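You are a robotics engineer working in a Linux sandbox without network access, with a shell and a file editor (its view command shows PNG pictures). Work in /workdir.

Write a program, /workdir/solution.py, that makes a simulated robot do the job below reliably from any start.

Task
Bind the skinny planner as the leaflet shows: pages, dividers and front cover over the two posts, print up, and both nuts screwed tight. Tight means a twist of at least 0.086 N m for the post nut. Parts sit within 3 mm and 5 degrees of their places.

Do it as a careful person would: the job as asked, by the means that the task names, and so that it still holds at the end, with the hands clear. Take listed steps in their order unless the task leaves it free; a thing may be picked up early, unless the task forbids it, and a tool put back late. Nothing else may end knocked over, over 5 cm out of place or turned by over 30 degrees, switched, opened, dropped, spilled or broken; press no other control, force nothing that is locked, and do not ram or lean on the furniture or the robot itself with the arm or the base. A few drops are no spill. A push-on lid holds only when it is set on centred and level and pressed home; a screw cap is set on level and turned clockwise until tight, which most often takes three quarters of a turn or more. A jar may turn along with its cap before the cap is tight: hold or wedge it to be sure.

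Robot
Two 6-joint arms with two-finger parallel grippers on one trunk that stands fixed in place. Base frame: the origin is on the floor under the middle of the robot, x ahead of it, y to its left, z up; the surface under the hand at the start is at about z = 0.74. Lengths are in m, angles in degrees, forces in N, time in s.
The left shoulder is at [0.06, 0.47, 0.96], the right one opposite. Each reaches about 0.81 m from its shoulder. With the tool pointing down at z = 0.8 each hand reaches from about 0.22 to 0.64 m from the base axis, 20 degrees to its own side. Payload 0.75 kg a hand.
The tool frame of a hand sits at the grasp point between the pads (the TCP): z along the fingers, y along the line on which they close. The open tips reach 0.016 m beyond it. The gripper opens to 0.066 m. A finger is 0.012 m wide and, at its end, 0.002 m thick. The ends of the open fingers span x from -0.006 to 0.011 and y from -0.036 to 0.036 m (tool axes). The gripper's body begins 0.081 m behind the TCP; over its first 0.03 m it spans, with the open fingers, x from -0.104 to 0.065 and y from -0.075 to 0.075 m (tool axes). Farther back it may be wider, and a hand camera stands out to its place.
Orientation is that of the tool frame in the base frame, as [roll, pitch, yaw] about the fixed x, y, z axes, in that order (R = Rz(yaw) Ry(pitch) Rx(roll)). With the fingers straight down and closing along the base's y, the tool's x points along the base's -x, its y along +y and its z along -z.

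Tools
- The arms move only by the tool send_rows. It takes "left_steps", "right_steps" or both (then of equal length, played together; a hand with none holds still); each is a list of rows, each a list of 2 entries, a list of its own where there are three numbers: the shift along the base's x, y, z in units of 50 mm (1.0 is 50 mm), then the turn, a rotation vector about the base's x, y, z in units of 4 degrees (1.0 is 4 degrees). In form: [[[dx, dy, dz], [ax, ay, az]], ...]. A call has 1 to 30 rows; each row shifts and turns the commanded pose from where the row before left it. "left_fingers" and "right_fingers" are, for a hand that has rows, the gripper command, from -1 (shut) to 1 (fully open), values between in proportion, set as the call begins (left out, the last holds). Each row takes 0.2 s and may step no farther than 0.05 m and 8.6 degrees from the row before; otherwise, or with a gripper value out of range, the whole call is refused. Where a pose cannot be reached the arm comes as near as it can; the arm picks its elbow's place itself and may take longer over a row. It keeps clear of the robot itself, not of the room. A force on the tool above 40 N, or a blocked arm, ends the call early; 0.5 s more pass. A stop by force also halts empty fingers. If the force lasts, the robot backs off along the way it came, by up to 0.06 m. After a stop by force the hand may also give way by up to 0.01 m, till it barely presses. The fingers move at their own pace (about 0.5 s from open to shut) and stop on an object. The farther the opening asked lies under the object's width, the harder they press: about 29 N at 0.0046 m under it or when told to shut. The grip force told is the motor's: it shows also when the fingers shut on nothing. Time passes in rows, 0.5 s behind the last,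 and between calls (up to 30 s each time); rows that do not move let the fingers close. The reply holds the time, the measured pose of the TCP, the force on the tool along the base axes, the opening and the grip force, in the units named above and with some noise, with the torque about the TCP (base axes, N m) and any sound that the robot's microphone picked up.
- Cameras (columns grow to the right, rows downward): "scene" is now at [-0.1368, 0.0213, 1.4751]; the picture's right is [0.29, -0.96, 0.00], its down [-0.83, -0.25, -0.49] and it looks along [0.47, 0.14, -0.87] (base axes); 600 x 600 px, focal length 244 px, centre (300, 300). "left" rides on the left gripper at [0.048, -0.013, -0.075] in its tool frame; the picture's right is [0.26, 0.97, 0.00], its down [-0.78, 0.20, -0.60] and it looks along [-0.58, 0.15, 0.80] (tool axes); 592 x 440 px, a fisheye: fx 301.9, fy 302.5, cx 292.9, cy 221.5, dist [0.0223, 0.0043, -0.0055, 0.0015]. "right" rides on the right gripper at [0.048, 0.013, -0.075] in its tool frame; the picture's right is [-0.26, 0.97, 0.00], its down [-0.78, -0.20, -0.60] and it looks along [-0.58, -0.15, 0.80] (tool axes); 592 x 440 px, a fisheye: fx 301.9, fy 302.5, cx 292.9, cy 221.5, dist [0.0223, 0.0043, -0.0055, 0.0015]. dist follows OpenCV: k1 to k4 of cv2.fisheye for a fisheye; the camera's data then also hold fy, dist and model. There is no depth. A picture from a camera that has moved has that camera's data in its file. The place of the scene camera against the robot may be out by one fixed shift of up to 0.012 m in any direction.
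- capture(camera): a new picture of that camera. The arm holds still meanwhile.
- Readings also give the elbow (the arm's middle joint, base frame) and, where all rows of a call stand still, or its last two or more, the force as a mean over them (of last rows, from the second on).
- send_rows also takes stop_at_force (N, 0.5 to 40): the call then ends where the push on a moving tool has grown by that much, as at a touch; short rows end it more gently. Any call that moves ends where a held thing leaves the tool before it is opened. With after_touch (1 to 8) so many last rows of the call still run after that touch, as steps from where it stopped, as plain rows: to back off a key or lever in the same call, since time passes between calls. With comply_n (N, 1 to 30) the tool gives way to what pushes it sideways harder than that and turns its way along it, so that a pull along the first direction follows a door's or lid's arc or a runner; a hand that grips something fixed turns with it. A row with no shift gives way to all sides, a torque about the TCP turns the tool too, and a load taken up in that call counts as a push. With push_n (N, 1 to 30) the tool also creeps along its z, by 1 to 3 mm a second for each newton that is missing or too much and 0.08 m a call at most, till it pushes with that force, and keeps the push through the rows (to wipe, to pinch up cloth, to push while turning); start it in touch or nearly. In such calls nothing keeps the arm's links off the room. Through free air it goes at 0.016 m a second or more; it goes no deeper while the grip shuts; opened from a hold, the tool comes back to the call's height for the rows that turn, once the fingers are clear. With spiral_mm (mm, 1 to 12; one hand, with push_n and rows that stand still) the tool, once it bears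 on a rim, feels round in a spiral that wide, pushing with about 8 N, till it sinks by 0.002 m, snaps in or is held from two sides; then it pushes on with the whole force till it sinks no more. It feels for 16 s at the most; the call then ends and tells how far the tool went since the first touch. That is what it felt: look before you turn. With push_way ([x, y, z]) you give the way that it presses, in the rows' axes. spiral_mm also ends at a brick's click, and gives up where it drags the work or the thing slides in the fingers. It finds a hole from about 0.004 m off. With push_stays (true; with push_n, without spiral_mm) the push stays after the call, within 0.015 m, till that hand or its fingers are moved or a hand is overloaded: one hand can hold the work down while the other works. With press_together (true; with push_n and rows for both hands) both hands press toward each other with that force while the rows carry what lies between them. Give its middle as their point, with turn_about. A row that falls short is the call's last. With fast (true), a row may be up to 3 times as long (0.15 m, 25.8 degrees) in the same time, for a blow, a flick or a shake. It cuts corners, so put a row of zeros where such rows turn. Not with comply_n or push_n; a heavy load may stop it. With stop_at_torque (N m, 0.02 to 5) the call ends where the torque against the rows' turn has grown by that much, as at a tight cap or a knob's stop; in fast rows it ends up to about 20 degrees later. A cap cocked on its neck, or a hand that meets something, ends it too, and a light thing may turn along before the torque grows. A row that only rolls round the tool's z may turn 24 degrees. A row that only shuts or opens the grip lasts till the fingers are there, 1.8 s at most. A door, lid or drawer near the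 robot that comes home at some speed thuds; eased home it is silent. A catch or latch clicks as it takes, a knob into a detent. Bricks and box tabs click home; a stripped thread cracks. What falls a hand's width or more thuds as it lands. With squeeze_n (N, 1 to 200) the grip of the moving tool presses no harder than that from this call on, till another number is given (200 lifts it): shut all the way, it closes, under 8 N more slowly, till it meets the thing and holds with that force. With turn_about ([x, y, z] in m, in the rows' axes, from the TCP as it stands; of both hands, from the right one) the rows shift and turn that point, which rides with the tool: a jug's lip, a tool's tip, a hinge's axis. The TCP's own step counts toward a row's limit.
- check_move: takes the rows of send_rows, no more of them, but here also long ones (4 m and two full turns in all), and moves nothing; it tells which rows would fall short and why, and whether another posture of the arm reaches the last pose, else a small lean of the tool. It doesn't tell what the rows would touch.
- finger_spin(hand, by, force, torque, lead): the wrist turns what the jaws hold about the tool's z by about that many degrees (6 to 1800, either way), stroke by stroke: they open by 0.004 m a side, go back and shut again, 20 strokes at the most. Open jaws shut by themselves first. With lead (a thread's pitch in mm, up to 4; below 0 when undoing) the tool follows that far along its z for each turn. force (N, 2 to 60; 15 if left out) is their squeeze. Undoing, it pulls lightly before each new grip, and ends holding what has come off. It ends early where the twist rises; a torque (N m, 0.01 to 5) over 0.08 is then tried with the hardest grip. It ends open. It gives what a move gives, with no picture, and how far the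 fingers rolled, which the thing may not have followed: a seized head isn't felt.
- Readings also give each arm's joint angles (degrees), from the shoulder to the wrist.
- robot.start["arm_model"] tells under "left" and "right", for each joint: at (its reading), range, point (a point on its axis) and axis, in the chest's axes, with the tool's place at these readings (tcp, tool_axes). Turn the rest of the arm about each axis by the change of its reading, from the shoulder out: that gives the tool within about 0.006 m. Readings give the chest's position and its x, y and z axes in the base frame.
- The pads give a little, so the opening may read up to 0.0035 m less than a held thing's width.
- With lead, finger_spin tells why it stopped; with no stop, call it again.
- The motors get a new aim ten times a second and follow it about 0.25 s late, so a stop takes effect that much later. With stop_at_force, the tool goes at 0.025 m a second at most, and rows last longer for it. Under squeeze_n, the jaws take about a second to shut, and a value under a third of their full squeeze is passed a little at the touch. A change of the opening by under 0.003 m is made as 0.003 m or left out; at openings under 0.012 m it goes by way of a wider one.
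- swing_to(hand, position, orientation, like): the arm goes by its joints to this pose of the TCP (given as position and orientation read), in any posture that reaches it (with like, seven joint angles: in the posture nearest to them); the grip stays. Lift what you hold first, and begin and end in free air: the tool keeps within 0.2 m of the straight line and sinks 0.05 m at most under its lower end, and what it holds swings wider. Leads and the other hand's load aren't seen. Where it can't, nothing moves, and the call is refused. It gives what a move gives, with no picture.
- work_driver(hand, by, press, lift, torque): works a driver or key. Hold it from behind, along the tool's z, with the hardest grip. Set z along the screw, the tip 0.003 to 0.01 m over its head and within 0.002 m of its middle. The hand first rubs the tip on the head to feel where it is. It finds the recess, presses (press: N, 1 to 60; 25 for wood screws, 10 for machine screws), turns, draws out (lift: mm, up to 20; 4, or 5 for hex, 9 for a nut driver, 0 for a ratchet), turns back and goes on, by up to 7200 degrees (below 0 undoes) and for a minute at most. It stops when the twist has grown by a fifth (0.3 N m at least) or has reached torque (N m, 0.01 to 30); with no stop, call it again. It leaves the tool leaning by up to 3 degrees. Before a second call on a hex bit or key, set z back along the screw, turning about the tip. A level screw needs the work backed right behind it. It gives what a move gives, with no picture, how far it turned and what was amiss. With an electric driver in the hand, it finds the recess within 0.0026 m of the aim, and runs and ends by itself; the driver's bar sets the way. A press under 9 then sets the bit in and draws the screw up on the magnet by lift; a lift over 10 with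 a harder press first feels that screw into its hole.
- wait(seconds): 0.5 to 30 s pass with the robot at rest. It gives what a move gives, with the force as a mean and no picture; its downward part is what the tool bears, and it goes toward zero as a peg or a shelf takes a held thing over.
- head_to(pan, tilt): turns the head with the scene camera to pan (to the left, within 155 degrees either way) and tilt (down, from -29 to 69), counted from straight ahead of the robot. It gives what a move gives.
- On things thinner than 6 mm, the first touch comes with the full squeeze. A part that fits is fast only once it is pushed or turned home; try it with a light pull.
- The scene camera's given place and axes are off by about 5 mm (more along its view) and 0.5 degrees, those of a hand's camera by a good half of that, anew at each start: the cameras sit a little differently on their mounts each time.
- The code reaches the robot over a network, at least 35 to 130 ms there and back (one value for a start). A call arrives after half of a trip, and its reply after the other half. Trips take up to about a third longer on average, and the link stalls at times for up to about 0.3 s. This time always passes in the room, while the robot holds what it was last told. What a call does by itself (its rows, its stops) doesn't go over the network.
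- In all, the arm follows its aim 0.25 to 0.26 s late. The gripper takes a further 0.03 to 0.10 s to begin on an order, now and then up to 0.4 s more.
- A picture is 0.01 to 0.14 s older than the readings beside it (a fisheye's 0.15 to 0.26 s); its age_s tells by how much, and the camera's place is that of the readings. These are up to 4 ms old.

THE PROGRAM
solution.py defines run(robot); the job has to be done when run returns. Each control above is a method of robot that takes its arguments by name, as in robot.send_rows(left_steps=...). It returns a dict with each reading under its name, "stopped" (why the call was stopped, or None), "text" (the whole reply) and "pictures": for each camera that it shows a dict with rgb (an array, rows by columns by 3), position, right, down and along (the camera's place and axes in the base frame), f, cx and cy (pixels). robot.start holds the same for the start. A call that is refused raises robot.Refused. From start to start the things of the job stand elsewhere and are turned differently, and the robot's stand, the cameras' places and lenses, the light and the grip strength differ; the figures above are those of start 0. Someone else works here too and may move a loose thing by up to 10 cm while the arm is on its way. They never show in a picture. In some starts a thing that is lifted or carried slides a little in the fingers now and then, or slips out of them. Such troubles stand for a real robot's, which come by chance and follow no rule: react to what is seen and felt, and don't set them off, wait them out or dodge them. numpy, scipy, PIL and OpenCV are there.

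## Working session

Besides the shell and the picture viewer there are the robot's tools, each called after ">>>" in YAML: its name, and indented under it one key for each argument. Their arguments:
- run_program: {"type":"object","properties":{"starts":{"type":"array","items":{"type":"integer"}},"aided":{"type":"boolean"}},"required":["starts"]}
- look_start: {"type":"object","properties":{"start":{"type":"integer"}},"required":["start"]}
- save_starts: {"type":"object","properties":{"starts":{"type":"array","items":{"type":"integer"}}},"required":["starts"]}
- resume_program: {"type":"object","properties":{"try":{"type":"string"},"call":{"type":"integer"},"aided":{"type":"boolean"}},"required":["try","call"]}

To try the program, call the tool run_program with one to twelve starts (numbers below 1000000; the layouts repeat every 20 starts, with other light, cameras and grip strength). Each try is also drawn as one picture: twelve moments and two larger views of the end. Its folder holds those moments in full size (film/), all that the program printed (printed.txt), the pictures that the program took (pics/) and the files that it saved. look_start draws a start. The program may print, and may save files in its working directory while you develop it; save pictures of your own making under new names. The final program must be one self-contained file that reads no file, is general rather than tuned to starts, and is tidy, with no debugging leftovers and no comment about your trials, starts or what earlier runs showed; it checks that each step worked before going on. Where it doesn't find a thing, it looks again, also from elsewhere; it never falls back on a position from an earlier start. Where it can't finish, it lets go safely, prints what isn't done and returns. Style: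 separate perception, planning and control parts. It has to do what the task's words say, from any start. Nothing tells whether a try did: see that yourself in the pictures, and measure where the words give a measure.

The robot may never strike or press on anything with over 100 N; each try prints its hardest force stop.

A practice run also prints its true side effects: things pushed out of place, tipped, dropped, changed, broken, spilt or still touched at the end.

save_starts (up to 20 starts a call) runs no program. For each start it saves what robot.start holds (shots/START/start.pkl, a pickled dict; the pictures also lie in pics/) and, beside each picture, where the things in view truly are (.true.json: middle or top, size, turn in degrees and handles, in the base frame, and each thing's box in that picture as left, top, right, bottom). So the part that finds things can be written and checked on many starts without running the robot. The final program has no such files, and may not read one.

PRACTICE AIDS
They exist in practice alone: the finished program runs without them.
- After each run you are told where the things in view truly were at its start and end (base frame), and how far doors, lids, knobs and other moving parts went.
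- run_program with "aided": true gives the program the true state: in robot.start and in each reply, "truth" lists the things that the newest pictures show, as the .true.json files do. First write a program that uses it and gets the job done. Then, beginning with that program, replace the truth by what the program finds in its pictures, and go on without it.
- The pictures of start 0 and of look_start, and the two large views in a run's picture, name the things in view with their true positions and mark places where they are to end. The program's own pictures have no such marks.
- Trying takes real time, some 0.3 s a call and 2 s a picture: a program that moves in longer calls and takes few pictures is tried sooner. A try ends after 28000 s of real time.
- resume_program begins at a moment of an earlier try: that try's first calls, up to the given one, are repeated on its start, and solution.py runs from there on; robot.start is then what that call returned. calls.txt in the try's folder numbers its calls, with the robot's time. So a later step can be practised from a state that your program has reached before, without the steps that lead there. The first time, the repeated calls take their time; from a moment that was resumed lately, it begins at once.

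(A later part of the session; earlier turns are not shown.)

View /workdir/runs/033_start711/film.png

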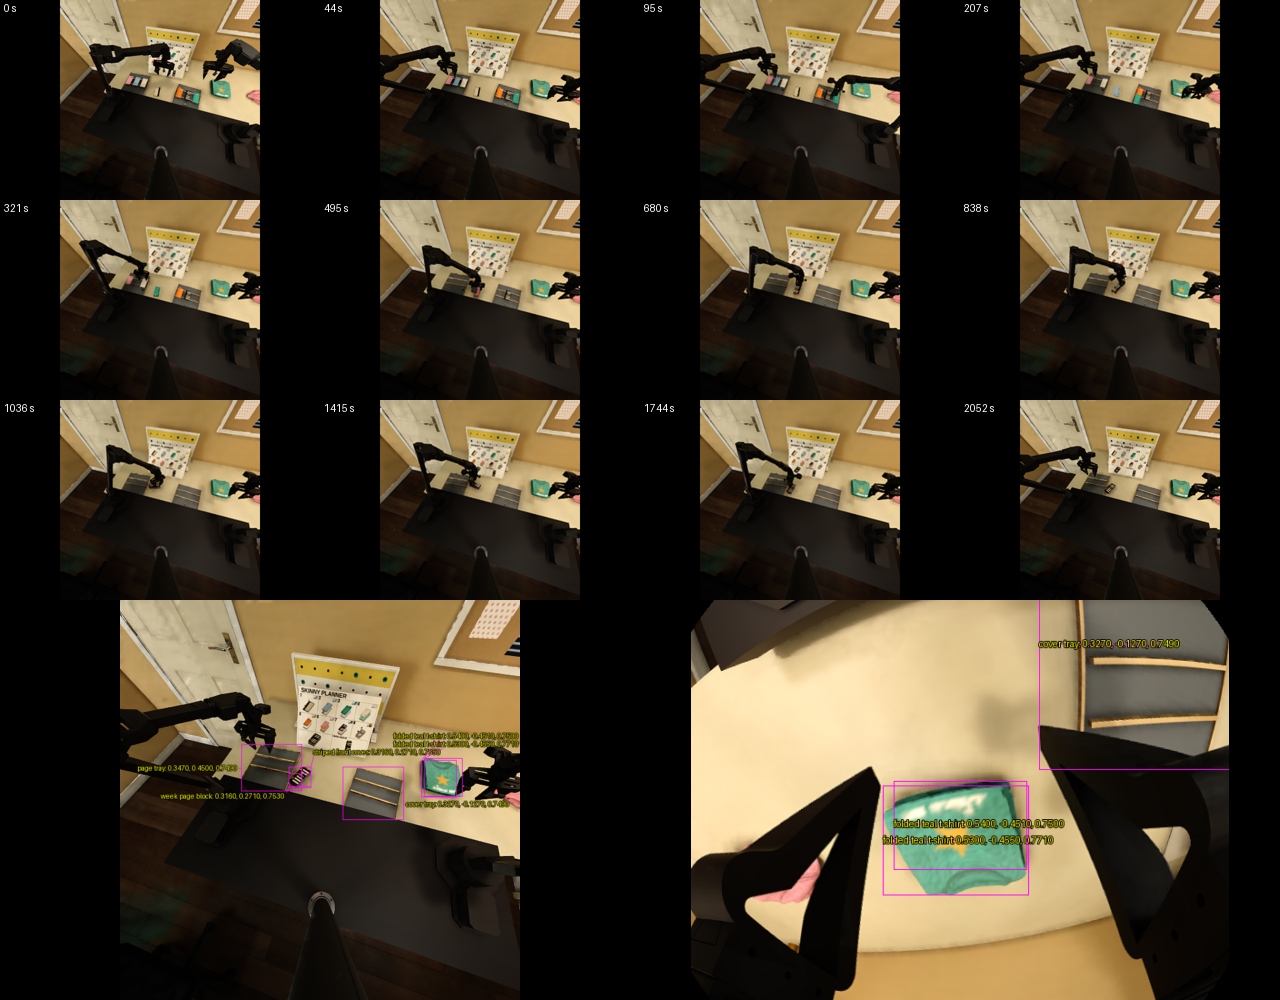

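```bash
cd /workdir; sed -n 2150,2300p solution.py; python dev/mont.py 033_start711 8 0.35 $(seq 30 4 186)
```

```text
            if fit.support < enough or not any(shows_nut(picture, top) for top in tops):
                return False
            bench.note_planner(fit.place)
            nut = sight_nut_face(picture, self.nut_place(post))
            stance = stroke_stance(arm.model, bench.planner, post, stroke)
            tool = pose(stance[:3, :3], [*nut[:2, 3], NUT_SEAT_Z + fit.place[2, 3] - bench.stack_z]) @ STROKE_GRIP
            if (np.abs(inverse(tool) @ arm.tool)[:3, 3] < STROKE_LEEWAY).all():
                return True
            arm.settle_at(tool)
        arm.relax()
        return True

    def face_nut(self, post, stroke):
        """Gets ready for a stroke, with a look from above if the planner has moved since the last."""
        if self.straddle_nut(post, stroke, 0.74):
            return
        if not (self.has_nut(post) and self.straddle_nut(post, stroke, PLAUSIBLE)):
            raise Setback("the nut isn't between the fingers")

    def turn_nut(self, post, stroke, home=None):
        """One clockwise stroke with the nut; tells whether the twist has ended it.

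        A stroke drags the planner along a little. Given a home, the post is drawn back towards it.
        """
        arm, bench = self.arm, self.bench
        arm.grip(0, squeeze_n=self.FULL_SQUEEZE)
        if not arm.holds(NUT):
            raise Setback("the fingers didn't close on the nut on its post")
        gripped = arm.tool
        if stroke.bears_on_cover:
            arm.grip(NUT.width + 4 * MM)
            arm.move(shift(z=STROKE_DEPTH - NUT.thickness - 1 * MM) @ arm.tool, pace=1.5 * MM, trust=0.0)
        arm.press(stroke.press)
        if stroke.bears_on_cover:
            arm.grip(0)
        start = arm.angles[5]
        is_stopped = arm.twist(stroke.angle, stroke.step, stroke.torque)
        bench.thread_left[post] -= start - arm.angles[5]
        bench.turned_nut = post
        arm.relax()
        if home is not None:
            way = np.clip((home - bench.posts()[post] + gripped - arm.tool)[:2, 3], -12 * MM, 12 * MM)
            if np.linalg.norm(way) > 6 * MM:
                arm.move(shift(*way) @ arm.tool, pace=3 * MM, rest=1, trust=0.0)
                arm.relax()
            bench.planner = shift(*(arm.tool - gripped)[:2, 3]) @ bench.planner
        arm.grip(NUT.width + 6 * MM)
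        arm.move(shift(z=9 * MM) @ arm.tool, trust=0.0)
        return is_stopped

    def run_down(self, post, home):
        """Spins the nut down its thread till it's nearly seated, or till the twist keeps rising."""
        left, stops = self.bench.thread_left, 0
        for _ in range(12):
            if left[post] < 120 * DEG or stops == 2:
                return
            self.face_nut(post, RUN_DOWN)
            stroke = replace(RUN_DOWN, angle=min(RUN_DOWN.angle, left[post] - 90 * DEG))
            stops = stops + 1 if self.turn_nut(post, stroke, home) else 0
        raise Setback("the planner turns along with the nut")

    def pull_nut(self, post):
        """Takes a nut that turns without end if it comes off: it's upside down, which keeps it from catching."""
        self.arm.grip(0, squeeze_n=self.FULL_SQUEEZE)
        if self.comes_off(post):
            self.load = Load(NUT, STROKE_GRIP, self.nut_place(post), is_reversed=True)
            del self.bench.thread_left[post]

    def tighten(self, post):
        """Turns the nut on till the twist has ended two strokes, then twice with all that the grip can give.

        With the fingertips pressing the stack, the nut goes about three quarters of a turn past its seat.
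        A stroke in which the planner turns along doesn't count, and the press is raised.
        """
        left, stops, press, full_twists = self.bench.thread_left, self.twist_stops, SNUG_UP.press, 0
        utmost = min(left[post], 0) - 780 * DEG
        self.face_nut(post, SNUG_UP)
        while full_twists < 2:
            if press > 32:
                raise Setback("the planner turns along with the nut")
            if left[post] < utmost:
                self.pull_nut(post)
                raise Setback("the nut doesn't get tight")
            stroke = SNUG_UP if left[post] > -210 * DEG else FEEL_FOR_END if stops[post] < 2 else FULL_TWIST
            is_stopped = self.turn_nut(post, replace(stroke, press=press))
            counted = left[post]
            self.face_nut(post, SNUG_UP)
            if left[post] > counted + 8 * DEG:
                press += 3
            else:
                stops[post] += is_stopped and stroke is FEEL_FOR_END and counted < -310 * DEG
                full_twists += stroke is FULL_TWIST

    def fit_nut(self, post):
        self.find_planner_if_lost()
        self.make_room()
        home = self.bench.posts()[post]
        if not self.has_nut(post):
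            self.fetch(NUT, nut_goal(self.builder.model, home))
            self.set_nut(post)
            self.turn_nut(post, CATCH_THREAD)
            if not self.has_nut(post):
                raise Setback("the nut didn't stay on its post")
        self.run_down(post, home)
        self.tighten(post)
        if not self.has_nut(post):
            raise Setback("the nut isn't on its post")
        self.nuts_tight.add(post)

    # ---- The whole job

    def meet_planner(self):
        """Finds the back cover. The arm next to it will build the planner."""
        self.bench.planner = self.calibrate(BACK_COVER)
        self.builder = self.arm

    def meet_sheet(self, part):
        """Finds a sheet that hasn't been seen yet, and what lies round it."""
        if not self.bench.places[part]:
            self.bench.places[part] = [self.calibrate(part)]
            self.survey(self.bench.places[part][0])

    def persist(self, step, *arguments):
        """Tries a step till it works, and tells whether it did."""
        for _ in range(self.ATTEMPTS):
            try:
                self.recover()
                step(*arguments)
                return True
            except (Setback, self.robot.Refused) as setback:
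                print(f"Setback: {setback}.")
        return False

    def work(self):
        steps = [(self.meet_planner,)]
        steps += [(step, part) for step in (self.meet_sheet, self.bind_sheet) for part in LEAFLET_ORDER]
        if all(self.persist(*step) for step in steps):
            for post in range(len(POSTS)):
                self.persist(self.fit_nut, post)
        self.persist(self.park)

    def undone(self):
        sheets = [f"the {part.name} not bound" for part in LEAFLET_ORDER if part not in self.bench.bound]
        return sheets + [f"nut {post + 1} not tight" for post in range(len(POSTS)) if post not in self.nuts_tight]


def run(robot):
    binder = Binder(robot)
    binder.work()
    undone = binder.undone()
    print("Not done: " + ", ".join(undone) + "." if undone else "The planner is bound and both nuts are tight.")
```

View /workdir/m.png

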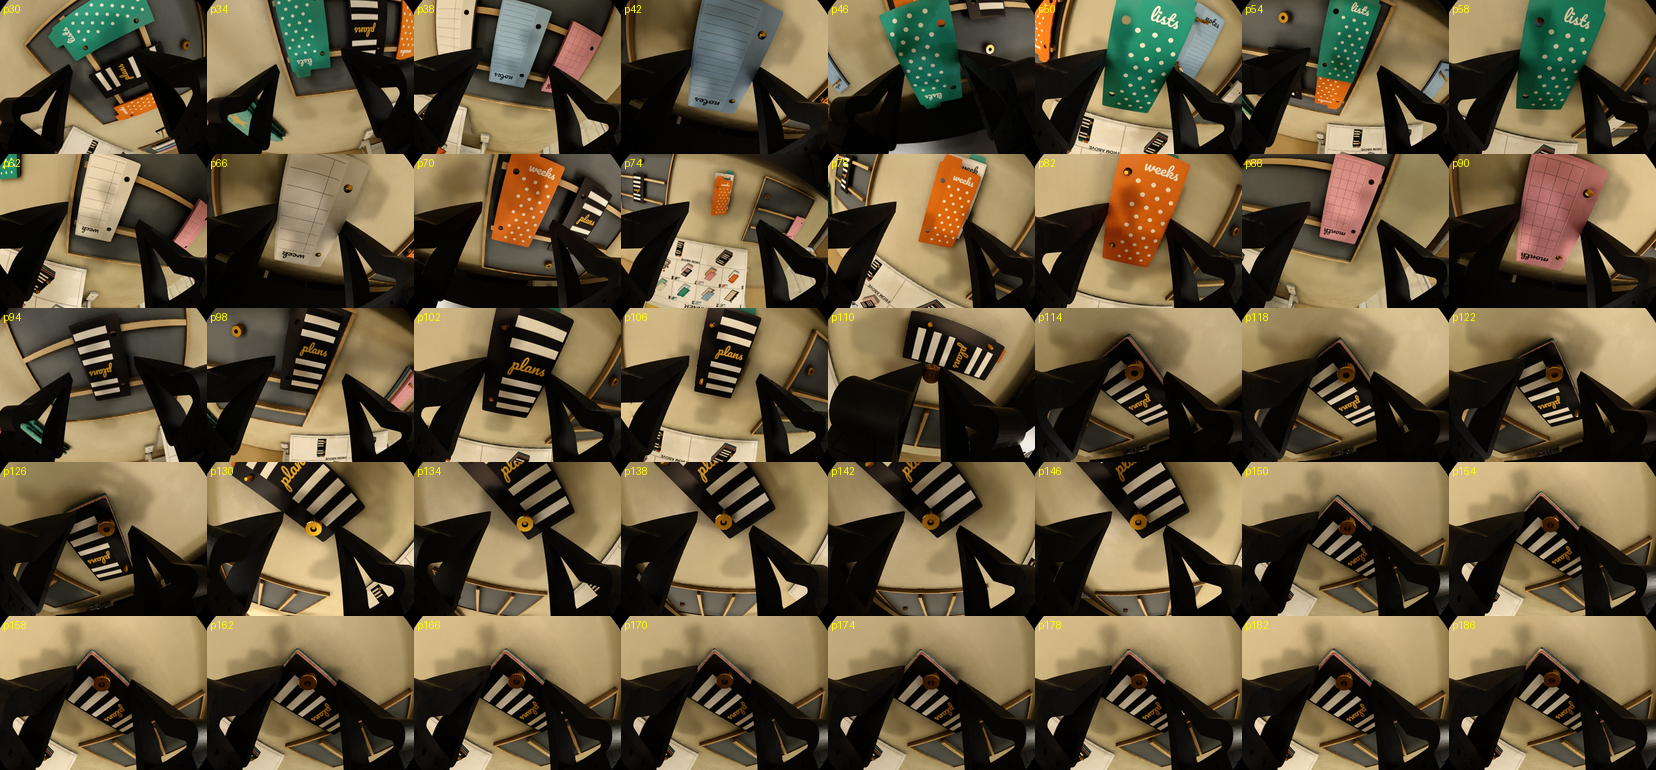

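```bash
cd /workdir; grep -n "FEEL_FOR_END\b.*=\|FULL_TWIST\b.*=\|SNUG_UP\b.*=\|RUN_DOWN\b.*=\|CATCH_THREAD\b.*=\|TIGHT" solution.py; grep -n -A22 "def twist" solution.py; python dev/mont.py 033_start711 8 0.35 $(seq 66 1 113)
```

```text
1349:CATCH_THREAD = Stroke(270 * DEG, 22.5 * DEG, 0.06, 10)
1350:RUN_DOWN = Stroke(334 * DEG, 22.5 * DEG, 0.06, 12)
1351:SNUG_UP = Stroke(54 * DEG, 6 * DEG, 0.15, 16, bears_on_cover=True)
1352:FEEL_FOR_END = replace(SNUG_UP, angle=30 * DEG, step=3 * DEG, torque=0.11)
1353:FULL_TWIST = replace(FEEL_FOR_END, torque=0.4)
2207:            stroke = replace(RUN_DOWN, angle=min(RUN_DOWN.angle, left[post] - 90 * DEG))
1568:    def twist(self, angle, step, torque):
1569-        """Rolls the wrist clockwise, by `step` a row; tells whether the torque's growth has ended that."""
1570-        angle = min(angle, self.aim[5] - self.chain.limits[5, 0] - 5 * DEG)
1571-        count = int(np.ceil(angle / step))
1572-        aims = [self.aim - self.WRIST * angle * min(row / count, 1) for row in range(1, count + 3)]
1573-        is_stopped = not self.send(aims, stop_at_torque=torque)
1574-        if is_stopped and "torque" not in str(self.reply["stopped"]):
1575-            raise Setback(f"the {self.hand} wrist fell short ({self.reply['stopped'] or 'out of reach'})")
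1576-        return is_stopped
1577-
1578-    def press(self, force):
1579-        """Lets the soft joints press the tool down with a force, of which their friction takes a part."""
1580-        give = force * self.chain.forward(self.angles)[1][2] / self.STIFFNESS
1581-        self.send([self.angles + self.bias - give] * 3)
1582-
1583-    def fingers(self, opening):
1584-        return {self.hand + "_fingers": float(np.clip(2 * opening / FULL_OPENING - 1, -1, 1))}
1585-
1586-    def grip(self, opening, **options):
1587-        self.send([self.aim] * 3, **self.fingers(opening), **options)
1588-
1589-
1590-# ======================================================================================
```

View /workdir/m.png

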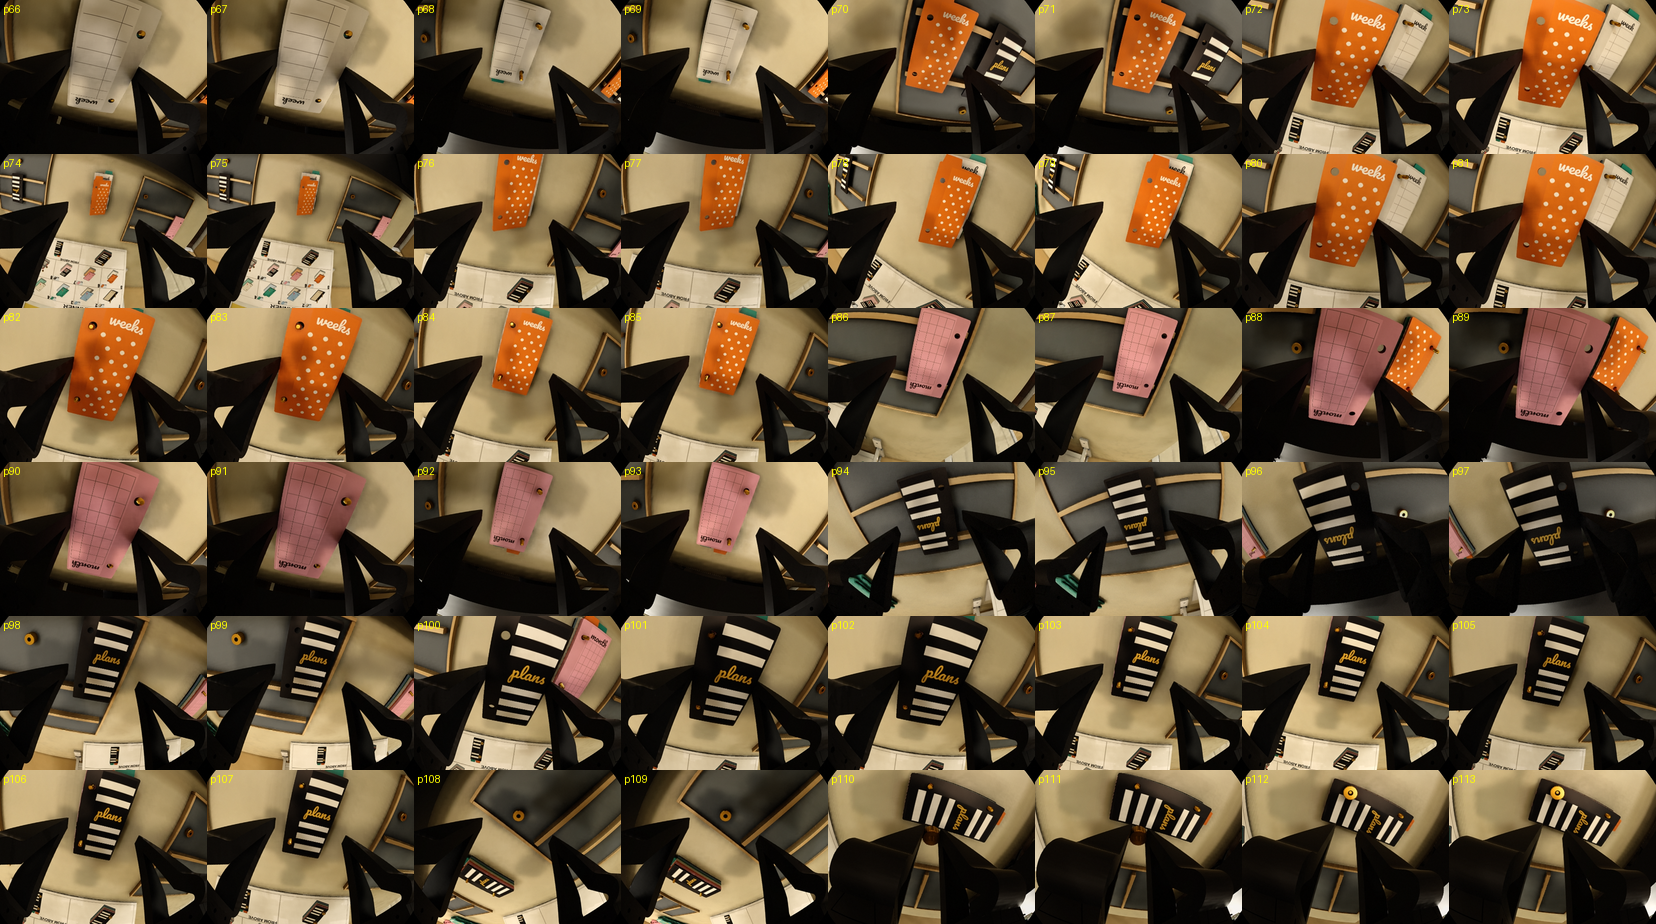

